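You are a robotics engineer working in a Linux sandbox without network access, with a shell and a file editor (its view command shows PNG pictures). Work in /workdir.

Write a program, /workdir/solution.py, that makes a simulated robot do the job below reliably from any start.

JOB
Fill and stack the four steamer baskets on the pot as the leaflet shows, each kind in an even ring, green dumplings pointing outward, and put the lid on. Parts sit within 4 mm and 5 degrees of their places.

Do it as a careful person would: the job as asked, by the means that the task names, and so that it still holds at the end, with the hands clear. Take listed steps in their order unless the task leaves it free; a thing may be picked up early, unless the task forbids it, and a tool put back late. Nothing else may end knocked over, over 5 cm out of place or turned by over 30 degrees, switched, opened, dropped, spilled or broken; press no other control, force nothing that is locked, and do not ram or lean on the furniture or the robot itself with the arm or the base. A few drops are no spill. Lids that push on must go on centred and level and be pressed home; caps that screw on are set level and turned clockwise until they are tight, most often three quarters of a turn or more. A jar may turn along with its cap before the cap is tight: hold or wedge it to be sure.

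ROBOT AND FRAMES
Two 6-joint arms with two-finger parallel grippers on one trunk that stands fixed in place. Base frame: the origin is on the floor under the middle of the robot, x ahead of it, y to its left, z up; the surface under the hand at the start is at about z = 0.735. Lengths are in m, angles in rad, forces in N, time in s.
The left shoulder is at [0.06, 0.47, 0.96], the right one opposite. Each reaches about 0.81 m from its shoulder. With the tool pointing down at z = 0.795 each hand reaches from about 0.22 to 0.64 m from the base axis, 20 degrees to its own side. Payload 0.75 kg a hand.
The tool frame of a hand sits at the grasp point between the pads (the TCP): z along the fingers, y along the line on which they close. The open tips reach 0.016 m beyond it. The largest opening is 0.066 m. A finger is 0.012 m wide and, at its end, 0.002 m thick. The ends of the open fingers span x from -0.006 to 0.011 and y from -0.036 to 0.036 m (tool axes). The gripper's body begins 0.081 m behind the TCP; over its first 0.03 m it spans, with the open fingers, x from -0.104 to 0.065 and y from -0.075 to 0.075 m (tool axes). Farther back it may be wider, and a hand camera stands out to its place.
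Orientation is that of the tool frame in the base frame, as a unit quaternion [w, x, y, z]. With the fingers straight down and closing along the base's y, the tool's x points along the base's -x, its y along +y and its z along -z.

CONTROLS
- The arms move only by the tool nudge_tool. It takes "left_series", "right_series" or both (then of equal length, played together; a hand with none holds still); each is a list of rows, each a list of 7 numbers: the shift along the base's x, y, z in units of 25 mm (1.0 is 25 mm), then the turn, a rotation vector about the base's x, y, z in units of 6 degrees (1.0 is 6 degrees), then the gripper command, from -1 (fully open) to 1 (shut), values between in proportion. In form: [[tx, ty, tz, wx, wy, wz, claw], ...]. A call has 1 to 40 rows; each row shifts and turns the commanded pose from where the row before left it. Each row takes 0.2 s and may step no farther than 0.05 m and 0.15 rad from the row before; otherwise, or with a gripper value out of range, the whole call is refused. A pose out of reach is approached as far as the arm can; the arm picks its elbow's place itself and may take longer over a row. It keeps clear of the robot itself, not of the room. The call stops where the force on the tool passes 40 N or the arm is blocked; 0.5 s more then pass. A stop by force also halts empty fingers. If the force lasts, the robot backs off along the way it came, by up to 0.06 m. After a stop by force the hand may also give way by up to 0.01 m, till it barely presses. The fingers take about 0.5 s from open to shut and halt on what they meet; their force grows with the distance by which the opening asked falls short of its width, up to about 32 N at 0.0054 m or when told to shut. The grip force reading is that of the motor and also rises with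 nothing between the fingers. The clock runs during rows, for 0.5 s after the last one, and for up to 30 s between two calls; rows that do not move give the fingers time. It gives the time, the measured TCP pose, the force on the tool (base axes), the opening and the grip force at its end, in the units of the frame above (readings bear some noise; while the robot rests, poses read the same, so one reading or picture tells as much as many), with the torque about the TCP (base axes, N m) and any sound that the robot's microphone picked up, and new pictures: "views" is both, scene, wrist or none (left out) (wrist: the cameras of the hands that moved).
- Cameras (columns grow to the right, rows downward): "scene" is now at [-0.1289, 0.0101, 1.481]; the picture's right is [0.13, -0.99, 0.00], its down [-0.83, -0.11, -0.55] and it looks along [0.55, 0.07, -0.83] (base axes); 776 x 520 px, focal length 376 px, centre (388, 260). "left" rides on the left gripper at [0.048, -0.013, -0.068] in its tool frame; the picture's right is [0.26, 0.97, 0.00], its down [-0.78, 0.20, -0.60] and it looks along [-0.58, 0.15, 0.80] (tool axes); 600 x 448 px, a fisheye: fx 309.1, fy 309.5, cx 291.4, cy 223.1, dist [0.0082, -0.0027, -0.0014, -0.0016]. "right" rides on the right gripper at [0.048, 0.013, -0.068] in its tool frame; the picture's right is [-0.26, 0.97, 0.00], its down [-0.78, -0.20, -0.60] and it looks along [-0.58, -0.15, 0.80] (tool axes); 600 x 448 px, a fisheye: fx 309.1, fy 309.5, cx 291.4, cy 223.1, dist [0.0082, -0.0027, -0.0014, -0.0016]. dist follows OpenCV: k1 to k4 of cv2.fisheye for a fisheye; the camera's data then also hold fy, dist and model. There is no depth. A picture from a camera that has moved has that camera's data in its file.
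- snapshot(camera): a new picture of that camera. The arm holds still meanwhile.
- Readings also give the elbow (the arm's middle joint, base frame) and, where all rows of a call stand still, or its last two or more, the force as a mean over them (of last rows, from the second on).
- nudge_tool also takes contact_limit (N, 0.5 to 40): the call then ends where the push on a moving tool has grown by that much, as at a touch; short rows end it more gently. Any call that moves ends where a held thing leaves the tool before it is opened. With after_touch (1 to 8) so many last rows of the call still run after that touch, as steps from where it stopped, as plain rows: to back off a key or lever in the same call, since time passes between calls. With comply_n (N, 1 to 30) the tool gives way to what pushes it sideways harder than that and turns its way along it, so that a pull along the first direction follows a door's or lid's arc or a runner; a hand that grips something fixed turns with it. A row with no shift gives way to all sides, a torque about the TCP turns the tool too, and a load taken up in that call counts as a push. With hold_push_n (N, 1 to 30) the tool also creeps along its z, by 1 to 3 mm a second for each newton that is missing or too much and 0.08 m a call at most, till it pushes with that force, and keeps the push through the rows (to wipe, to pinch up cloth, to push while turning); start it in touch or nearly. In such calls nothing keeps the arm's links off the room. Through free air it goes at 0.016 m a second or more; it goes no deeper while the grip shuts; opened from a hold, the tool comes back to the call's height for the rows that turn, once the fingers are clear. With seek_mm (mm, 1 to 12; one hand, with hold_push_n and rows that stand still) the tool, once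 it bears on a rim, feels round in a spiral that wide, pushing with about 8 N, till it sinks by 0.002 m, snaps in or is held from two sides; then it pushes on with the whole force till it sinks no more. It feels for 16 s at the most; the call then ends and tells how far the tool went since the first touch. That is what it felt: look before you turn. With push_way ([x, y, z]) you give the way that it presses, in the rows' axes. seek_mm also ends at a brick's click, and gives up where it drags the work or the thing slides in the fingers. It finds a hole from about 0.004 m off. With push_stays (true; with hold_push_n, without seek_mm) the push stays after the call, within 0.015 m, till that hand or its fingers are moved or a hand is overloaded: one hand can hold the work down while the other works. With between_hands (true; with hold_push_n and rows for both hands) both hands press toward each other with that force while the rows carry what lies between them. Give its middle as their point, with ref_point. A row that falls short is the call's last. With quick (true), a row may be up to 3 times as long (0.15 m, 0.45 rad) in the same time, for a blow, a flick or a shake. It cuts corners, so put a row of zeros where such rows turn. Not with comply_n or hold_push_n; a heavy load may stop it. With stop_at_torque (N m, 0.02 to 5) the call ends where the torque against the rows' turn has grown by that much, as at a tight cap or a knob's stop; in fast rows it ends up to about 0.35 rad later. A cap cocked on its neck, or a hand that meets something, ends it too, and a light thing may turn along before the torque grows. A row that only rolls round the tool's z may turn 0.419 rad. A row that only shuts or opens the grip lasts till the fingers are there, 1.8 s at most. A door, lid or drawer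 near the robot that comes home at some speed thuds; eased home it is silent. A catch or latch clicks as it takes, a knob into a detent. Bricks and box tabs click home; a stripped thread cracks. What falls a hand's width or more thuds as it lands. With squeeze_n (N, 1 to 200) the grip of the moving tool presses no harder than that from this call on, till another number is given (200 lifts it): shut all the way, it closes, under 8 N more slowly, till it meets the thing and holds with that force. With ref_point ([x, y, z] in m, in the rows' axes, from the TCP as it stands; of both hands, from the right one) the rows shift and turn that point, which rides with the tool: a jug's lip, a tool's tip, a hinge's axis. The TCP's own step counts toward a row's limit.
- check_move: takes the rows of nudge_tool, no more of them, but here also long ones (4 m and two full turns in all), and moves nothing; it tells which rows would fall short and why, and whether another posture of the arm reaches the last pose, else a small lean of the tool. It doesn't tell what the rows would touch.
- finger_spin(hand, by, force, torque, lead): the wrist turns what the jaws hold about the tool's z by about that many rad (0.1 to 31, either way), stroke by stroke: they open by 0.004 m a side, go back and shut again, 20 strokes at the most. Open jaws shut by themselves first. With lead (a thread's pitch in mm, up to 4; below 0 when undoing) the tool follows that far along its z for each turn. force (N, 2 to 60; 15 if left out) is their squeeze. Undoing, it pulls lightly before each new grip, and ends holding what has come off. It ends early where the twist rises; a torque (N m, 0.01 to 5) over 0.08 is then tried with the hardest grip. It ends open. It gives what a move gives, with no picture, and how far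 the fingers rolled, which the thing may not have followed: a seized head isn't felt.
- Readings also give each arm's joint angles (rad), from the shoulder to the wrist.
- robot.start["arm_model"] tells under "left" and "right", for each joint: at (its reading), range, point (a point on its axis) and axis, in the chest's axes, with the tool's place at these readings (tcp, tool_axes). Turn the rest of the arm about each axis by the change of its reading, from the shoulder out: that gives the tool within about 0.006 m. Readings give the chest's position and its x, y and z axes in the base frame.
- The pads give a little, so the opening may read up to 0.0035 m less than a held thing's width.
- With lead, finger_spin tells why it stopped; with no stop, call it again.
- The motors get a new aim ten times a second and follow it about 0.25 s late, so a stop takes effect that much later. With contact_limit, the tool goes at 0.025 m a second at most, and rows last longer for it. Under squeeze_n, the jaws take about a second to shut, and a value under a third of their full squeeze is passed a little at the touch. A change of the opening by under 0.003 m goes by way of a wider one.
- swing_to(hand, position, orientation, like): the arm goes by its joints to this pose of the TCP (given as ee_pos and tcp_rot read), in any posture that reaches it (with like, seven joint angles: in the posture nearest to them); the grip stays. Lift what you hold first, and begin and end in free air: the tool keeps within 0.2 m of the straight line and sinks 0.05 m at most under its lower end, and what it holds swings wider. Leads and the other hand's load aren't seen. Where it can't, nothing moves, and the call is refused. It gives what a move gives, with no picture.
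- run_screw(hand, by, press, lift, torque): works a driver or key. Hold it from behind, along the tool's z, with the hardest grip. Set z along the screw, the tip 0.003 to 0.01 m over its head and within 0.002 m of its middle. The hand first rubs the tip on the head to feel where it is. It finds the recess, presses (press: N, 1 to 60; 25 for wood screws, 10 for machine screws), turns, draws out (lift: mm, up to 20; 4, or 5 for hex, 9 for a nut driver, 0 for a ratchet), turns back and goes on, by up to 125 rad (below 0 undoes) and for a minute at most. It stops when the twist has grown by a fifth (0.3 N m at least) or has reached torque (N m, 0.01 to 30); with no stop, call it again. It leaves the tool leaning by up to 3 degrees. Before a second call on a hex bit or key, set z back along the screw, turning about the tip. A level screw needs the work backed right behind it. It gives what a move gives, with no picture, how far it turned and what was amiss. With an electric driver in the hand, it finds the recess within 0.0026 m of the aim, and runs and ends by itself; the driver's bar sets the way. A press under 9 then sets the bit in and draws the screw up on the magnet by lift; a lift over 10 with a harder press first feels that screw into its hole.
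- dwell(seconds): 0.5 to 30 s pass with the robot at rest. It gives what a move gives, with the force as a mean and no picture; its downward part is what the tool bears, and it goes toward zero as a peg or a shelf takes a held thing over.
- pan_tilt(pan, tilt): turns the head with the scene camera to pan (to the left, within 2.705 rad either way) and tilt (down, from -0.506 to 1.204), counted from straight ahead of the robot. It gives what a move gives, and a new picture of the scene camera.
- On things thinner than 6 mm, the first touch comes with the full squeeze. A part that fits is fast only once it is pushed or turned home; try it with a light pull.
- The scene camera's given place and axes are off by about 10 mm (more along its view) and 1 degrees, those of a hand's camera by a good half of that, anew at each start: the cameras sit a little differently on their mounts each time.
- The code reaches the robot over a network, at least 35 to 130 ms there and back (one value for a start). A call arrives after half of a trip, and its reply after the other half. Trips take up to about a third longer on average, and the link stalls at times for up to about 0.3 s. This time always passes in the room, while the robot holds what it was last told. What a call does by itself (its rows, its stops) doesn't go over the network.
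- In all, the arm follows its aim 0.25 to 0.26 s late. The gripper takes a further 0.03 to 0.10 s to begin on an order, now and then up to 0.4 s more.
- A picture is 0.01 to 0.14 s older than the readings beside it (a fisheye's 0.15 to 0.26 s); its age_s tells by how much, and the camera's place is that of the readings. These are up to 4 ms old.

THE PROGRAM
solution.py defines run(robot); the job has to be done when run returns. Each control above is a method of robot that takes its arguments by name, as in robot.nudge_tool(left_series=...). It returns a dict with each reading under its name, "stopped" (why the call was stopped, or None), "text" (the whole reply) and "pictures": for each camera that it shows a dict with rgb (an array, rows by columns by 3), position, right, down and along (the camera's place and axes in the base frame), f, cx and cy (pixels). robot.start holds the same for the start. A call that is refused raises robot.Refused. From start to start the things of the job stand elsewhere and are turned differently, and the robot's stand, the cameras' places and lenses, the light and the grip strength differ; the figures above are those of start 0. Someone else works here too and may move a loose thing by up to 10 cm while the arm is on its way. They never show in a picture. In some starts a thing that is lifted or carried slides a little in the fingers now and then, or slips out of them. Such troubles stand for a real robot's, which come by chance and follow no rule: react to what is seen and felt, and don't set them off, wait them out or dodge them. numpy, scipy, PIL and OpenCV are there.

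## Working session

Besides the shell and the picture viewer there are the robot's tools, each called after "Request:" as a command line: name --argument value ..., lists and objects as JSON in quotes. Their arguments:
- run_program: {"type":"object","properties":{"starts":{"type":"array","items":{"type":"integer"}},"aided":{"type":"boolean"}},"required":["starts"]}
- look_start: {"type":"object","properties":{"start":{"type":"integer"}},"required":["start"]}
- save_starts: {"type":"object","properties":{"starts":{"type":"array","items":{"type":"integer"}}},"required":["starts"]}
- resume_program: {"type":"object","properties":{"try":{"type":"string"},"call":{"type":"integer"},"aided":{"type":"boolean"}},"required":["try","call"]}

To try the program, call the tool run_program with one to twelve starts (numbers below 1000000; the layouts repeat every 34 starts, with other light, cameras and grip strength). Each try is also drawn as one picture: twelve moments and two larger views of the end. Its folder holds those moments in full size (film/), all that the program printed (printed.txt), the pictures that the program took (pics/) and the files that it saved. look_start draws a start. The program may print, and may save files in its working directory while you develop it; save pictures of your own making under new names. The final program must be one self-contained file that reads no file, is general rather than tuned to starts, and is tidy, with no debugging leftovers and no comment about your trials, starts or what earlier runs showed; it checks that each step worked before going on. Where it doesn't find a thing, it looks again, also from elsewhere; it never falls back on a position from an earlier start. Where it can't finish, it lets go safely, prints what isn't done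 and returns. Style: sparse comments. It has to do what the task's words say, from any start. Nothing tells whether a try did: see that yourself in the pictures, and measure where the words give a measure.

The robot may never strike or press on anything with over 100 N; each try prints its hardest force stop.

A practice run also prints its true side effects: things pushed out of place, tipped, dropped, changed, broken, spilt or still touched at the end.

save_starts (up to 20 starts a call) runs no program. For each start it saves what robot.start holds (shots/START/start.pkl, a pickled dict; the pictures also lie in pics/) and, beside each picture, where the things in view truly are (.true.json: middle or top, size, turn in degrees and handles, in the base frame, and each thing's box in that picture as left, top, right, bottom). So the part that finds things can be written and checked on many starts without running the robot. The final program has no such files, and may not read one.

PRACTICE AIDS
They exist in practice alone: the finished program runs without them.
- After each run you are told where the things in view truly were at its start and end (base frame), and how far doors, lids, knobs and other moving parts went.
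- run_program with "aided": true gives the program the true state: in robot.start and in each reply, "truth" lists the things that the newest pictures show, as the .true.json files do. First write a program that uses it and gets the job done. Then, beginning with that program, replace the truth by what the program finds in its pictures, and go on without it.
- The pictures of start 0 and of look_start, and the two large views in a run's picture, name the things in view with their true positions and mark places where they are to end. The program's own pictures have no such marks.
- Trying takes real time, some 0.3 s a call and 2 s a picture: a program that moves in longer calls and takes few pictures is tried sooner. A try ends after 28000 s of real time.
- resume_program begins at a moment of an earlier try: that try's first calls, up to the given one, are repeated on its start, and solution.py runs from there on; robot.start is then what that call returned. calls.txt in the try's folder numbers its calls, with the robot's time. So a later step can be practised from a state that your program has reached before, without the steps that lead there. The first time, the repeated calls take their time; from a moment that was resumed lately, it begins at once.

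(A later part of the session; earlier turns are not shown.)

```bash
cd /workdir; wc -l src/*.py; cat src/c_arm.py
```

```text
   65 src/a_geom.py
  484 src/b_vision.py
  259 src/c_arm.py
   73 src/d_calibrate.py
  119 src/e_room.py
  717 src/f_job.py
  102 src/t_debug.py
   21 src/t_survey.py
 1840 total
# ---------------------------------------------------------------- arms

JOINTS = [0, 1, 3, 4, 5, 6]
PLAY = np.array([0.0022, 0.012, 0.008, 0.002, 0.003, 0.003])  # friction dead band of each joint
SAG = np.array([0, -0.012, -0.010, 0, 0, 0])
WRIST_REACH = 0.586
FINGER_STEP = 0.001
LIGHT_HOLD = 0.45  # N


@dataclass(eq=False)
class Shot:
    source: object
    picture: dict
    q: np.ndarray = None
    width: float = 0.0


class Head:
    """The scene camera; self.errors corrects its given place and axes."""

    DOUBT = np.array([0.012] * 3 + [0.02] * 3)

    def __init__(self, robot):
        self.robot = robot
        self.errors = np.zeros(6)

    def shoot(self):
        picture = self.robot.snapshot(camera="scene")["pictures"]["scene"]
        return Shot(self, picture, (np.array(picture["position"]), camera_axes(picture)))

    def camera(self, given, errors=None):
        errors = self.errors if errors is None else errors
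        return given[0] + errors[:3], turn(errors[3:]) @ given[1]

    def view(self, shot=None):
        shot = shot or self.shoot()
        return View(shot.picture, self.camera(shot.q))


class Arm:
    """Poses are those of the real fingers: the readings corrected by self.errors."""

    DOUBT = np.array([0.015, 0.015, 0.015, 0.05, 0.05, 0.05] + [0.005] * 3 + [0.0015] * 3 + [0.008] * 3)

    def __init__(self, robot, side):
        self.robot, self.side = robot, side
        start = robot.start
        model = start["arm_model"][side]
        chest, axes = np.array(start["chest position"]), np.array(start["chest axes"])
        self.zero = np.array(model["at"])[JOINTS]
        self.limits = np.array(model["range"])[JOINTS]
        self.axes = unit(np.array(model["axis"])[JOINTS] @ axes)
        self.pivots = np.array(model["point"])[JOINTS] @ axes + chest
        self.tcp = np.array(model["tcp"]) @ axes + chest
        self.tool = Rotation.from_matrix((np.array(model["tool_axes"]) @ axes).T).as_matrix()
        self.shoulder = self.pivots[1]
        self.errors = np.zeros(15)  # joint offsets, shift of the base, shift of the tool, turn of the camera
        self.slack = np.zeros(6)
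        self.aim_fingers(OPEN)
        self.load = None  # the thing last taken
        self.held = None  # its pose in the tool frame while it is held
        self.grip = 0.0  # its width
        self.slipped = False
        self.read(start)
        picture = start["pictures"][side]
        p, R = self.chain(self.q)[:2]
        self.eye = R.T @ (picture["position"] - p)
        self.eye_axes = R.T @ camera_axes(picture)

    def chain(self, q):
        R, t, axes, pivots = np.eye(3), np.zeros(3), [], []
        for axis, pivot, angle in zip(self.axes, self.pivots, q - self.zero):
            axes.append(R @ axis)
            pivots.append(R @ pivot + t)
            step = turn(axis * angle)
            t = t + R @ (pivot - step @ pivot)
            R = R @ step
        p = R @ self.tcp + t
        axes, pivots = np.array(axes), np.array(pivots)
        return p, R @ self.tool, np.vstack([np.cross(axes, p - pivots).T, axes.T]), pivots

    def hand(self, q, errors=None):
        errors = self.errors if errors is None else errors
        p, R, J, pivots = self.chain(q + errors[:6])
        return p + errors[6:9] + R @ errors[9:12], R, J, pivots

    def camera(self, q, errors=None):
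        errors = self.errors if errors is None else errors
        p, R = self.hand(q, errors)[:2]
        return p + R @ self.eye, R @ turn(errors[12:]) @ self.eye_axes

    def shoot(self):
        return Shot(self, self.robot.snapshot(camera=self.side)["pictures"][self.side], self.q, self.width)

    def view(self, shot=None):
        shot = shot or self.shoot()
        view = View(shot.picture, self.camera(shot.q))
        p, R = self.hand(shot.q)[:2]
        for side in (-1, 1):
            for part in FINGER_PARTS:
                view.hide(p + finger(part, side, shot.width) @ R.T)
        return view

    def read(self, reply):
        q = np.array(reply[self.side + "_joint angles"])[JOINTS]
        p, _, J, _ = self.chain(q)
        J = J[:3]
        self.q = q + J.T @ np.linalg.solve(J @ J.T + 0.01 * np.eye(3), reply[self.side + "_ee_pos"] - p)
        self.p, self.R = self.hand(self.q)[:2]
        self.width = reply[self.side + "_gripper_width"]
        self.squeeze = reply[self.side + "_grip_force"]
        self.force = np.array(reply[self.side + "_force"])

    def joints(self, p, R):
        """The joint readings that give this pose, or None if it is out of reach."""
        wrist = p - 0.2 * R[:, 2] - self.shoulder - self.errors[6:9]
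        if not 0.17 < np.linalg.norm(wrist) < WRIST_REACH:
            return None
        heading = bearing(wrist)
        elbow = 2 * np.arccos(np.linalg.norm(wrist) / 0.606)
        rise = np.arcsin(unit(wrist)[2])
        q = np.array([heading * np.sign(self.axes[0, 2]), 1.37 - rise - elbow / 2, elbow, 0, 0, 0])
        _, straight, J, _ = self.hand(q)
        basis = np.c_[J[3:, 3], J[3:, 4], np.cross(J[3:, 3], J[3:, 4])]
        q[3:] = Rotation.from_matrix(basis.T @ R @ straight.T @ basis).as_euler("XYX")
        q[5] *= np.sign(J[3:, 3] @ J[3:, 5])
        for _ in range(20):
            here, axes, J, _ = self.hand(q)
            miss = np.r_[p - here, rotvec(R @ axes.T)]
            if np.abs(miss).max() < 2e-5:
                inside = (q > self.limits[:, 0] + 0.06) & (q < self.limits[:, 1] - 0.06)
                return q if inside.all() and q[4] > 0.2 and abs(q[3]) < 2.2 else None
            step = np.linalg.solve(J.T @ J + 1e-6 * np.eye(6), J.T @ miss)
            q = q + step * min(1, 0.4 / np.abs(step).max())
        return None

    def play(self, rows, **options):
        for first in range(0, len(rows), 40):
            series = [[float(x) for x in row] + [self.claw] for row in rows[first:first + 40]]
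            reply = self.robot.nudge_tool(**{self.side + "_series": series}, **options)
            self.read(reply)
            if reply["stopped"]:
                self.slack = np.zeros(6)
                self.slipped |= "left the tool" in reply["stopped"]
                raise Mishap(f"the {self.side} arm was {reply['stopped']}")

    def rest(self):
        self.play([np.zeros(6)])

    def follow(self, aims, pace):
        """Leads the commanded pose along straight lines through these joint angles."""
        path = [q + SAG for q in [self.q + self.slack] + aims]
        p, R = self.chain(path[0])[:2]
        rows = []
        for a, b in zip(path, path[1:]):
            begin, end = p, self.chain(b)[0]
            swing = max(np.abs(b - a)[3:].max(), abs((b - a)[5] - (b - a)[0])) * 1.15
            count = int(np.ceil(max(np.linalg.norm(end - begin) / pace, swing / 0.14, 0.01)))
            shares = np.linspace(0, 1, count + 1)[1:]
            if count > 2:
                shares = np.cumsum([0.35] + [1] * count + [0.35]) / (count + 0.7)
            for share in shares:
                next_p, next_R = begin + (end - begin) * share, self.chain(a + (b - a) * share)[1]
                spin = rotvec(next_R @ R.T)
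                parts = int(np.linalg.norm(spin) / 0.149) + 1
                rows += [np.r_[(next_p - p) / 0.025, spin / np.radians(6)] / parts] * parts
                p, R = next_p, next_R
        self.play(rows + [np.zeros(6)])

    def lead(self, aims, slack, pace):
        """Goes through the joint angles; the command ends beyond the last ones by slack."""
        before = self.q
        self.follow(aims[:-1] + [aims[-1] + slack], pace)
        slid = (np.abs(self.q - before) > 0.0015) & (np.abs(slack) > 0.5 * PLAY)
        self.slack = np.where(slid, PLAY * np.sign(slack), np.clip(aims[-1] + slack - self.q, -PLAY, PLAY))

    def last_senses(self, aims):
        """Which way each joint turns last on the straight lines through these joint angles."""
        senses = np.where(self.slack < 0, -1, 1)
        for a, b in zip([self.q] + aims, aims):
            end, _, J, _ = self.hand(b)
            rate = np.linalg.solve(J, np.r_[end - self.hand(a)[0], J[3:] @ (b - a)])
            senses = np.where(np.abs(rate) > 0.002, np.sign(rate), senses)
        return senses

    def move(self, *poses, pace=0.035, exact=False):
        aims = [self.joints(p, R) for p, R in poses]
        if any(q is None for q in aims):
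            raise Mishap(f"a pose is out of the {self.side} arm's reach")
        self.lead(aims, PLAY * self.last_senses(aims), pace)
        if exact:
            self.trim(*poses[-1], aims[-1])

    def trim(self, p, R, goal):
        """Takes out what is left of the way. The big joints stick and slip, so the wrist does what it can."""
        for attempt in range(8):
            miss = np.r_[p - self.p, rotvec(R @ self.R.T)]
            local = np.kron(np.eye(2), R.T)
            x, y, depth, *tilt, roll = local @ miss
            tilt = np.hypot(tilt[0] + y / 0.2, tilt[1] - x / 0.2)
            if attempt < 6 and (abs(depth) > 0.0015 + 0.0003 * attempt or tilt > 0.016 + 0.002 * attempt):
                step = np.where(np.abs(goal - self.q) > 0.002, goal - self.q, 0)
            elif np.hypot(x, y) > 0.0006 + 0.0001 * attempt or abs(roll) > 0.008:
                J = local @ self.hand(self.q)[2]
                step = np.r_[0, 0, 0, np.linalg.solve(J[[0, 1, 5], 3:], [x, y, roll])]
            else:
                break
            slack = PLAY * np.sign(step) * (np.abs(step) > 0.0007)
            self.lead([self.q + step], 0.9 * slack + 0.1 * self.slack, 0.02)

    def aim_fingers(self, width):
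        self.opening = width
        self.claw = float(np.clip(1 - 2 * width / OPEN, -1, 1))

    def set_fingers(self, width, **options):
        self.aim_fingers(width)
        self.play([np.zeros(6)] * 3, **options)

    def mean_squeeze(self):
        before = self.squeeze
        self.rest()
        return (before + self.squeeze) / 2

    def pinch(self, widest, narrowest):
        """Closes on a brittle thing till it is just held; False if it isn't met.

        The fingers stop only on a coarse grid, which shifts a little with every small change of the opening.
        """
        self.lead([self.q], np.zeros(6), 0.01)  # a command beyond the joints would let them creep
        free, misses = widest, 0
        for k in range(200):
            self.set_fingers(free + 0.004 + 0.002 * (k % 2), squeeze_n=200)
            step = 0.00008 + (free - 0.00008 - self.width) % FINGER_STEP
            if step > 0.00034 + 0.00002 * max(misses - 6, 0):
                misses += 1
                continue
            free, misses = free - step, 0
            self.set_fingers(free + 0.00015)
            first = self.mean_squeeze()
            if first > 0.3 and first + self.mean_squeeze() > 2 * LIGHT_HOLD:
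                return True
            if free < narrowest:
                break
        return False

    def holds(self):
        return not self.slipped and self.width > 0.5 * self.grip

    def pulled_in(self, p, R):
        """The pose, moved toward the shoulder as far as is needed to reach it."""
        wrist = p - 0.2 * R[:, 2] - self.shoulder - self.errors[6:9]
        room = np.sqrt(max((WRIST_REACH - 0.004) ** 2 - wrist[2] ** 2, 0.01))
        return p - max(np.hypot(*wrist[:2]) - room, 0) * way(bearing(wrist)), R

    def heading(self, p):
        return bearing(p - self.shoulder)
```

```bash
cd /workdir; cat src/f_job.py | head -520
```

```text
# ---------------------------------------------------------------- the job

PARK = {"left": np.array([0.33, 0.51, 1.1]), "right": np.array([0.33, -0.48, 1.1])}
HEAD_POSES = [(0.12, 0.92), (0.3, 0.85), (-0.1, 0.98)]
GRIP = np.array([0.002, 0, 0.010])  # the point between the pads that holds, in the tool frame
WALL_OPENING, WALL_RADIUS, WALL_SHIFT = 0.028, 0.076, -0.0025
SQUEEZE = 10  # N
GRIP_WIDTHS = {"bun": (0.036, 0.049), "cone": (0.0366, 0.0387), "dumpling": (0.018, 0.048), "purse": (0.025, 0.038),
               "basket": (0.003, 0.012), "lid": (0.018, 0.034), "pot": (0.001, 0.014)}
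YAWS = np.arange(24) * np.pi / 12


def gripping(point, R):
    return point - R @ GRIP, R


def raised(pose, height):
    return pose[0] + height * UP, pose[1]


def level(yaw):
    return turn(yaw * UP)


def turn_by_slats(view, thing):
    if thing.kind == "basket":
        yaw, clearness = slat_angle(view, thing)
        if clearness > 0.7:
            thing.R = thing.R @ level(wrap(yaw - thing.yaw, np.pi))


def fills(piece, slot):
    askew = abs(wrap(piece.yaw - slot.yaw, np.pi)) * (piece.kind == "dumpling")
    return apart(piece.p, slot.p) < 0.0025 and askew < 0.055


class Job:
    def __init__(self, robot):
        self.robot = robot
        self.left, self.right, self.head = Arm(robot, "left"), Arm(robot, "right"), Head(robot)
        self.room = Room()
        self.pot = self.lid = None
        self.baskets = []  # not yet on the pot
        self.stack = []  # the pot and what is on it
        self.filling = []  # the pieces in the top basket
        self.phantoms = []  # pieces that a close look didn't bear out
        self.cone_height = {self.left: 0.0097, self.right: 0.0097}  # of the grip over a cone's foot

    @property
    def troubles(self):
        return Mishap, self.robot.Refused, ValueError, IndexError

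    # ------------------------------------------------------------ moving

    def go(self, arm, p, R, **options):
        arm.move(*self.room.route(arm, p, R), **options)

    def park(self, arm):
        if np.linalg.norm(arm.p - PARK[arm.side]) > 0.02:
            self.go(arm, PARK[arm.side], facing(0))

    def descend(self, arm, above, pose):
        """Goes down from above to the pose, and makes sure that nothing held the hand up."""
        arm.move(*self.room.route(arm, *above), pose, pace=0.02, exact=True)
        if np.linalg.norm(arm.p - pose[0]) > 0.005:
            raise Mishap(f"something is in the {arm.side} hand's way")

    def take(self, arm, thing):
        narrowest, widest = GRIP_WIDTHS[thing.kind]
        if thing.kind == "cone":
            caught = arm.pinch(widest, narrowest)
            self.cone_height[arm] -= 0.001 * (not caught)
        else:
            arm.set_fingers(0, squeeze_n=SQUEEZE if thing.kind in FOOD else 200)
            caught = narrowest < arm.width < widest
        if not caught:
            arm.set_fingers(min(max(arm.width + 0.01, widest), OPEN))
            raise Mishap(f"the {arm.side} hand missed the {thing.kind}")
        arm.held = thing.seen_from(arm.p, arm.R)
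        if thing.kind != "pot":
            arm.held.p[1] = np.sign(arm.held.p[1]) * WALL_RADIUS * (thing.kind == "basket")
        arm.load, arm.grip, arm.slipped = thing, arm.width, False
        self.room.things.remove(thing)

    def let_go(self, arm, opening):
        thing, placed = arm.load, arm.held.moved(arm.p, arm.R)
        thing.p, thing.R = placed.p, placed.R
        arm.held = None
        arm.set_fingers(min(opening, OPEN))
        self.room.things.append(thing)

    def recover(self):
        """Empties the hands and draws them up."""
        for arm in (self.left, self.right):
            arm.rest()
            if arm.held and not arm.holds():
                arm.load.p = at_height(arm.held.moved(arm.p, arm.R).p, MAT + HEIGHT.get(arm.load.kind, 0))
                arm.load.R, arm.held = np.eye(3), None
                self.room.things.append(arm.load)
            if arm.held and arm.held.kind == "pot":
                self.let_go(arm, WALL_OPENING)
            if arm.p[2] < PARK[arm.side][2] - 0.03:
                arm.move(arm.pulled_in(arm.p + 0.05 * UP, arm.R), pace=0.02)
        for arm in (self.right, self.left):
            if arm.held and arm.held.kind in FOOD:
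                self.put_down(arm)
            elif arm.held:
                self.put_vessel(arm.load.p, YAWS)
            self.park(arm)

    def persist(self, step, *arguments, tries=5):
        for attempt in range(tries):
            try:
                if attempt:
                    self.recover()
                return step(*arguments)
            except self.troubles as mishap:
                print(f"{step.__name__}: {mishap}")
                last = mishap
        raise GiveUp(str(last))

    # ------------------------------------------------------------ looking

    def survey(self):
        """Finds the things and calibrates the arms and cameras on them."""
        for arm in (self.left, self.right):
            arm.move((PARK[arm.side], facing(0)))
        for pan, tilt in HEAD_POSES:
            self.robot.pan_tilt(pan=pan, tilt=tilt)
            overview = self.head.shoot()
            view = self.head.view(overview)
            pots = [pot for pot in find_vessels([view], "pot") if handle_angle(view, pot)[1] > 0.4]
            lids = find_vessels([view], "lid")
            if pots and lids and len(find_vessels([view], "basket")) >= 3:
                break
        else:
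            raise Mishap("the pot, the lid and the baskets aren't all in sight")
        cells = find_field(view, lids[0], pots[0]).cells & (GRID[..., 1] < pots[0].p[1])

        def landmarks(view):
            return find_vessels([view], "basket")[:4] + find_vessels([view], "lid")[:1] + \
                [piece for kind in ("cone", "dumpling", "purse") for piece in find_food(view, kind, cells)]

        marks, shots = landmarks(view), [overview]
        for arm, kinds, heights in ((self.left, ["basket"], (0.95, 1.04)), (self.right, FOOD, (0.89, 0.96))):
            middle = np.mean([mark.p for mark in marks if mark.kind in kinds], 0)
            heading = arm.heading(middle)
            middle = arm.shoulder + min(apart(middle, arm.shoulder), 0.43) * way(heading)
            poses = [(at_height(middle - 0.075 * way(heading + roll), heights[k % 2]), facing(heading + roll))
                     for k, roll in enumerate((2.3, 1.15, 0, -1.15, -2.3))]
            towards = arm.heading(lids[0].p)
            poses.append(arm.pulled_in(at_height(lids[0].p - 0.04 * way(towards), 0.9), facing(towards)))
            own = []
            for pose in poses:
                arm.move(pose)
                own.append(arm.shoot())
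            arm.eye, arm.eye_axes, quality = locate_eye([shot.picture for shot in own], arm.eye, arm.eye_axes, arm.width)
            arm.move((PARK[arm.side], facing(0)))
            if quality < 0.6:
                raise Mishap(f"the {arm.side} camera doesn't show the fingers")
            shots += own
        if min(calibrate(shots, marks, landmarks).values()) < 8:
            raise Mishap("the cameras don't agree")
        for arm in (self.left, self.right):
            arm.rest()
        view = self.head.view(overview)
        views = [view] + [self.left.view(shot) for shot in shots if shot.source is self.left]
        self.baskets = find_vessels(views, "basket")[:4]
        if len(self.baskets) < 4:
            raise Mishap("not all baskets are in sight")
        self.pot, self.lid = (refine([view], thing, resting(thing.kind)).thing for thing in
                              (min(find_vessels([view], old.kind) or [old], key=lambda new: apart(new.p, old.p))
                               for old in (pots[0], lids[0])))
        self.pot.R = level(handle_angle(view, self.pot)[0])
        for basket in self.baskets:
            fitted = refine(views, basket, resting("basket", 0.01, 0.1)).thing
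            yaw = max((slat_angle(view, fitted) for view in views), key=lambda found: found[1])[0]
            yaw = max((yaw, yaw + np.pi), key=lambda yaw: lacing(views, fitted, yaw))
            basket.p, basket.R = fitted.p, fitted.R @ level(yaw - fitted.yaw)
        self.stack = [self.pot]
        self.room.field = find_field(view, self.lid, self.pot)
        self.room.things = [self.pot, self.lid] + self.baskets
        self.note_food([view])

    def note_food(self, views):
        """Replaces what is known of the loose food by what the views show."""
        cells = self.room.field.cells
        vessels = self.room.of_kind(*CIRCLES)
        for vessel in vessels:
            cells = cells & ~cells_near(vessel.p, 0.085)
            for view in views:
                view.hide(vessel.body()[::3])
        found = []
        for view in views:
            ground = disc_colour(view, np.array([self.room.field.front + 0.15, self.room.field.right + 0.2, MAT]), 0, 0.13)
            found += [piece for kind in FOOD for piece in find_food(view, kind, cells, MAT, ground)
                      if all(apart(piece.p, other.p) > 0.03 for other in found)]
        for piece in found:
            piece.p = refine([views[0]], Thing(piece.kind, at_height(piece.p, MAT), piece.R), resting(piece.kind)).thing.p
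        self.room.things = vessels + self.filling + found
        return found

    def loose_pieces(self, kind):
        self.park(self.right)
        field = self.room.field

        def shown(*views):
            return [piece for piece in self.note_food([*views, self.head.view()]) if piece.kind == kind and
                    all(apart(piece.p, other.p) > 0.01 for other in self.phantoms if other.kind == kind)]

        pieces = shown()
        for arm, x, y in ((self.right, 0.1, field.right + 0.15), (self.right, 0.1, field.right + 0.35),
                          (self.left, 0.08, self.pot.p[1] - 0.15), (self.left, 0.08, self.pot.p[1] + 0.2)):
            if pieces:
                break
            self.go(arm, *arm.pulled_in(np.array([field.front + x, y, 0.97]), facing(0)))
            view = arm.view()
            self.park(arm)
            pieces = shown(view)
        if not pieces:
            self.phantoms = []
            raise Mishap(f"no {kind} is in sight")
        return pieces

    def spot(self, view, thing):
        """Corrects a thing's place by the view, even if it was moved; False if it doesn't show."""
        tight = resting(thing.kind, 0.0007) if thing.kind in FOOD else resting(thing.kind, 0.003, 0.03)
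        fit = refine([view], thing, tight)
        if fit.quality < 0.8:
            fit = max(fit, search(view, thing, 0.025, tight), key=lambda fit: fit.quality * fit.good)
        if fit.quality < (0.8 if thing.kind in CIRCLES else 0.55):
            loose = refine([view], fit.thing, resting(thing.kind, 0.008, 0.12))
            fit = loose if loose.quality > fit.quality + 0.1 else fit
        near = thing.kind in FOOD or apart(fit.thing.p, thing.p) < 0.012
        if not fit.good or not (near or looks_right(view, fit.thing)):
            found = find_food(view, thing.kind, cells_near(thing.p, 0.14), thing.p[2]) if thing.kind in FOOD else \
                find_vessels([view], thing.kind, thing.p[2], 0.7) + find_vessels([view], thing.kind, None, 0.7)
            others = [other for other in self.room.of_kind(thing.kind) if other is not thing]
            found = [new for new in found if all(np.linalg.norm(new.p - other.p) > 0.025 for other in others)]
            if not found:
                return False
            fit = refine([view], min(found, key=lambda new: np.linalg.norm(new.p - thing.p)), tight)
        if thing in self.stack:
            for other in self.filling + self.stack[:-1]:
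                other.p = other.p + at_height(fit.thing.p - thing.p, 0)
        keep = 0 if thing.kind == "dumpling" else thing.yaw - fit.thing.yaw
        thing.p, thing.R = fit.thing.p, fit.thing.R @ level(keep)
        return True

    def look_down_on(self, vessel, yaws=YAWS, shift=-0.02):
        """A view of the vessel from above by the left hand, by which its place is corrected."""
        arm = self.left
        for height in (0.09, 0.09, 0.16, 0.09):
            options = []
            for yaw in yaws:
                p = vessel.p + shift * way(yaw) + height * UP
                pose = arm.pulled_in(p, facing(yaw))
                short = p - pose[0]
                options.append((30 * np.linalg.norm(short) - 25 * short @ way(yaw), [pose]))
            plan = self.room.choose(arm, options, hand_points(OPEN))
            if plan is None:
                continue
            arm.aim_fingers(OPEN)
            self.go(arm, *plan[1][0])
            view, before = arm.view(), vessel.p
            if not self.spot(view, vessel):
                self.park(arm)
                self.spot(self.head.view(), vessel)
            elif np.linalg.norm(vessel.p - before) < 0.025:
                if not self.filling:
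                    turn_by_slats(view, vessel)
                return view
        raise Mishap(f"the {vessel.kind} isn't in sight")

    def check_hold(self, arm, view):
        """Corrects where the held thing sits in the fingers; False if it doesn't show clearly."""
        kind = arm.held.kind
        spread = (0.004, 0.001, 0.003, 0.02, 0.06, 0.1 * (kind == "dumpling")) if kind in FOOD else \
            (0.002, 0.0005, 0.002, 0.015, 0.03, 0.02 * (kind == "basket"))
        about_grip = np.eye(6)
        about_grip[:3, 3:] = np.cross(np.eye(3), arm.held.p - GRIP).T
        freedom = np.kron(np.eye(2), arm.R) @ about_grip @ np.diag(spread)
        guess = arm.held.moved(arm.p, arm.R)
        fit = refine([view], guess, freedom)
        if fit.quality < 0.8:
            slid = [Thing(kind, guess.p - slide * UP, guess.R) for slide in np.arange(0, 0.013 if kind in FOOD else 0.025, 0.004)]
            loose = max((refine([view], thing, scale * freedom, (reach, 8, 5, 3, 2, 2))
                         for thing in slid for scale, reach in ((1, 10), (2.5, 20))), key=lambda fit: fit.quality)
            fit = loose if loose.quality > fit.quality + 0.15 else fit
        if fit.quality > 0.5:
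            turn_by_slats(view, fit.thing)
            arm.held = fit.thing.seen_from(arm.p, arm.R)
        return fit.quality > 0.5

    def check_load(self, arm):
        """Makes sure that the thing is still in the hand."""
        if not arm.holds() or arm.mean_squeeze() < LIGHT_HOLD and not self.check_hold(arm, arm.view()):
            arm.slipped = True
            raise Mishap(f"the {arm.held.kind} has left the {arm.side} hand")

    # ------------------------------------------------------------ food

    def grasp_plan(self, arm, piece):
        """How to take a piece: cost, poses above it and at it, and the opening."""
        inside = piece in self.filling
        height = max(self.cone_height[arm], 0.007) if piece.kind == "cone" else 0.012
        leans = np.arange(0, 1, 0.05) if arm is self.right else [0]
        yaws = YAWS if piece.kind != "dumpling" else piece.yaw + (YAWS if arm is self.right else np.array([0, np.pi]))
        for margin in (0.008,) if inside else (0.02, 0.01):
            options = []
            for yaw in yaws:
                askew = abs(np.sin(yaw - piece.yaw)) * (piece.kind == "dumpling")
                for lean in leans:
                    if askew < 0.9 and (lean == 0 or np.cos(yaw - arm.heading(piece.p)) > 0.4):
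                        pose = gripping(piece.p + (height + 0.004 * np.sin(lean)) * UP, facing(yaw, lean))
                        above = pose[0] + 0.056 * UP - 0.02 * np.sin(lean) * way(yaw), pose[1]
                        options.append((3 * lean + 2 * askew, [above, pose]))
            opening = min(FOOD[piece.kind].width + margin, OPEN)
            plan = self.room.choose(arm, options, hand_points(opening), [piece])
            if plan:
                askew = abs(plan[1][1][1][:, 1] @ piece.R[:, 0]) * (piece.kind == "dumpling")
                return plan[0], plan[1], opening + 0.015 * askew
        return None

    def pick(self, arm, piece):
        for _ in range(3):
            plan = self.grasp_plan(arm, piece)
            if plan is None:
                break
            arm.aim_fingers(plan[2])
            self.go(arm, *plan[1][0])
            before = piece.p
            if not self.spot(arm.view(), piece):
                self.phantoms.append(piece)
                raise Mishap(f"the {piece.kind} isn't where it was")
            plan = self.grasp_plan(arm, piece)
            if plan and np.linalg.norm(piece.p - before) < 0.015:
                above, pose = plan[1]
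                self.descend(arm, above, pose)
                yaw = bearing(pose[1][:, 1]) - np.pi / 2
                piece.R = piece.R @ level(yaw - piece.yaw - wrap(yaw - piece.yaw, np.pi) * (piece.kind == "dumpling"))
                self.take(arm, piece)
                if piece in self.filling:
                    self.filling.remove(piece)
                arm.move(raised(pose, 0.012), pace=0.006)
                arm.move(above, pace=0.025)
                return self.check_load(arm)
        raise Mishap(f"the {arm.side} hand can't get at the {piece.kind}")

    def release_plan(self, arm, places, height):
        """Of places (cost, point, yaw) for the held piece, the poses above the best one and at it."""
        held = arm.held
        options = []
        for cost, point, yaw in places:
            R = level(yaw) @ held.R.T
            pose = point + 0.0007 * UP - R @ held.p, R
            options.append((cost, [raised(pose, height), pose]))
        plan = self.room.choose(arm, options, np.vstack([hand_points(arm.width + 0.009), held.body()[::3]]))
        if plan is None:
            raise Mishap(f"there is no room to put the {held.kind} down")
        return plan[1]

    def put_down(self, arm):
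        """Stands the held piece on a free spot of the mat that both arms reach."""
        cells = GRID[::4, ::4].reshape(-1, 3) + MAT * UP
        reach = np.max([np.hypot(*(cells - each.shoulder)[:, :2].T) for each in (self.left, self.right)], 0)
        cells, reach = (part[(reach < 0.572) & (cells[:, 0] > self.room.field.front + 0.04)] for part in (cells, reach))
        free = np.min([np.hypot(*(cells - thing.p)[:, :2].T) - (0.16 if thing.kind in CIRCLES else 0.03)
                       for thing in self.room.things], 0)
        costs = 60 * np.maximum(0.06 - free, 0) + 10 * reach + 30 * np.maximum(self.room.field.front + 0.06 - cells[:, 0], 0)
        places = [(costs[k], cells[k], yaw) for k in np.argsort(costs)[:12:3] for yaw in YAWS]
        above, pose = self.release_plan(arm, places, 0.05)
        self.go(arm, *above)
        arm.move(pose, pace=0.02)
        self.let_go(arm, arm.width + 0.016)
        arm.load.p, arm.load.R = at_height(arm.load.p, MAT), level(arm.load.yaw)
        arm.move(above)

    def fetch(self, kind):
        """Takes a piece into the left hand, by way of the right one if it lies too far."""
        pieces = self.loose_pieces(kind)
        piece = next((piece for piece in pieces if self.grasp_plan(self.left, piece)), None)
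        if piece is None:
            pieces.sort(key=lambda piece: apart(piece.p, self.right.shoulder))
            piece = next((piece for piece in pieces if self.grasp_plan(self.right, piece)), pieces[0])
            self.pick(self.right, piece)
            self.put_down(self.right)
            self.park(self.right)
        self.pick(self.left, piece)

    def slots(self, kind):
        """The places of the ring in the top basket; the first lies square to the pot's handles."""
        food = FOOD[kind]
        angles = self.pot.yaw + np.pi / 2 + np.arange(food.count) * 2 * np.pi / food.count
        return [Thing(kind, self.stack[-1].p - FLOOR * UP + food.ring * way(angle), level(angle)) for angle in angles]

    def empty_slots(self, kind):
        return [slot for slot in self.slots(kind) if not any(fills(piece, slot) for piece in self.filling)]

    def strays(self, kind):
        return [piece for piece in self.filling if not any(fills(piece, slot) for slot in self.slots(kind))]

    def inspect(self, kind):
        """Notes what is in the top basket; what seems amiss is looked at from a second side."""
        basket, expected, views = self.stack[-1], len(self.filling), []
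        for _ in range(2):
            side = bearing(self.left.R[:, 1]) - np.pi / 2
            yaws = [yaw for yaw in YAWS if not views or np.cos(yaw - side) < 0]
            views.append(self.look_down_on(basket, yaws))
            floor, tight, fits = basket.p[2] - FLOOR, resting(kind, 0.0007), []
            for view in views:
                ground = disc_colour(view, basket.p, 0.074, 0.078) - RIM_OVER_MAT
                for piece in find_food(view, kind, cells_near(basket.p, 0.07), floor, ground) + self.filling:
                    guess = Thing(kind, at_height(piece.p, floor), level(piece.yaw))
                    fits.append(refine(views, search(view, guess, 0.008, tight).thing, tight, (3, 2, 2)))
            found = distinct([fit for fit in fits if fit.good], 0.022)
            self.room.things = [thing for thing in self.room.things if thing not in self.filling] + found
            self.filling = found
            if len(found) == expected and not self.strays(kind):
                break

    def place(self, kind):
        arm, basket = self.left, self.stack[-1]

        def plan(slots):
            here = arm.held.moved(arm.p, arm.R).p
            turns = (0, np.pi) if kind == "dumpling" else np.r_[np.linspace(-0.45, 0.45, 7), np.pi]
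            places = [(min(abs(off), 0.5) + 20 * apart(slot.p, here), slot.p, slot.yaw + np.pi + off)
                      for slot in slots for off in turns]
            return self.release_plan(arm, places, FLOOR + 0.016)

        self.go(arm, *plan(self.empty_slots(kind))[0])
        view = arm.view()
        if not self.check_hold(arm, view):
            self.check_load(arm)
        view.hide(arm.held.moved(arm.p, arm.R).body()[::5])
        fit = refine([view], basket, resting("basket", 0.002, 0.01))
        if fit.quality < 0.4 or apart(fit.thing.p, basket.p) > 0.006:
            raise Mishap("the basket isn't where it was")
        basket.p = (basket.p + fit.thing.p) / 2
        above, pose = plan(self.empty_slots(kind))
        self.descend(arm, above, pose)
        self.let_go(arm, arm.width + 0.009)
        self.filling.append(arm.load)
        arm.move(above, pace=0.02)

    def add_piece(self, kind):
        """Puts one more piece in its place; True if the ring is complete."""
        self.inspect(kind)
        if not self.empty_slots(kind):
            return True
        if self.strays(kind):
            self.pick(self.left, self.strays(kind)[0])
        else:
            self.fetch(kind)
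        self.place(kind)
        return False

    def fill(self, kind):
        if not any(self.persist(self.add_piece, kind) for _ in range(FOOD[kind].count + 9)):
            raise GiveUp(f"the {kind}s don't sit in their places")

    # ------------------------------------------------------------ vessels

    def seat(self, vessel, host):
        """Where a basket or the lid is to sit; the host is another vessel or that place itself."""
        return host.p + (HEIGHT[vessel.kind] - FOOT) * UP if isinstance(host, Thing) else host

    def vessel_plan(self, vessel, seat, yaws):
        """A grasp that also allows putting the vessel on the seat: the poses above it and at it, and the opening."""
        if vessel.kind == "lid":
            grasps = [gripping((KNOB_TOP - 0.009) * UP, facing(yaw)) for yaw in YAWS]
        else:
            grasps = [gripping(WALL_RADIUS * way(angle) + WALL_SHIFT * way(yaw) - 0.02 * UP, facing(yaw))
                      for angle in YAWS for yaw in (angle + np.pi / 2, angle - np.pi / 2)]
        spare = 0.008 * way(self.left.heading(seat)) + 0.03 * UP
        options = []
        for p, R in grasps:
            pose = vessel.p + vessel.R @ p, vessel.R @ R
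            above = pose[0] + 0.05 * vessel.R[:, 2], pose[1]
            unseen = vessel.kind == "basket" and p @ R[:, 1] > 0
            for yaw in yaws:
                end = seat + level(yaw) @ p, level(yaw) @ R
                reach = max(apart(each[0], self.left.shoulder) for each in (pose, end))
                options.append((3 * reach + 0.3 * unseen, [above, pose, (end[0] + spare, end[1]), end]))
        opening = 0.046 if vessel.kind == "lid" else WALL_OPENING
        skip = [thing for thing in self.room.things if apart(thing.p, vessel.p) < 0.03]
        plan = self.room.choose(self.left, options, hand_points(opening), skip)
        return plan and (plan[1][0], plan[1][1], opening)

    def pick_vessel(self, vessel, seat, yaws):
        arm = self.left
        self.look_down_on(vessel)
        for _ in range(3):
            plan = self.vessel_plan(vessel, seat, yaws)
            if plan is None:
                break
            arm.aim_fingers(plan[2])
            self.go(arm, *plan[0])
            before = Thing(vessel.kind, vessel.p, vessel.R)
            fit = refine([arm.view()], vessel, resting(vessel.kind, 0.002, 0.01), (12, 8, 5, 3, 2))
            if fit.quality < 0.6 or apart(fit.thing.p, vessel.p) > 0.008:
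                self.look_down_on(vessel)
                continue
            vessel.p = fit.thing.p
            above, pose = ((p + vessel.p - before.p, R) for p, R in plan[:2])
            self.descend(arm, above, pose)
            self.take(arm, vessel)
            firm = arm.held.p[2]
            arm.move(raised(pose, 0.012), arm.pulled_in(*raised(pose, 0.04)), pace=0.012)
            self.check_hold(arm, arm.view())
            if arm.held.p[2] > firm + 0.008:
                raise Mishap(f"the {vessel.kind} has slid in the fingers")
            return self.check_load(arm)
        raise Mishap(f"the left hand can't get at the {vessel.kind}")

    def put_vessel(self, host, yaws):
        arm = self.left
        vessel = arm.load
```

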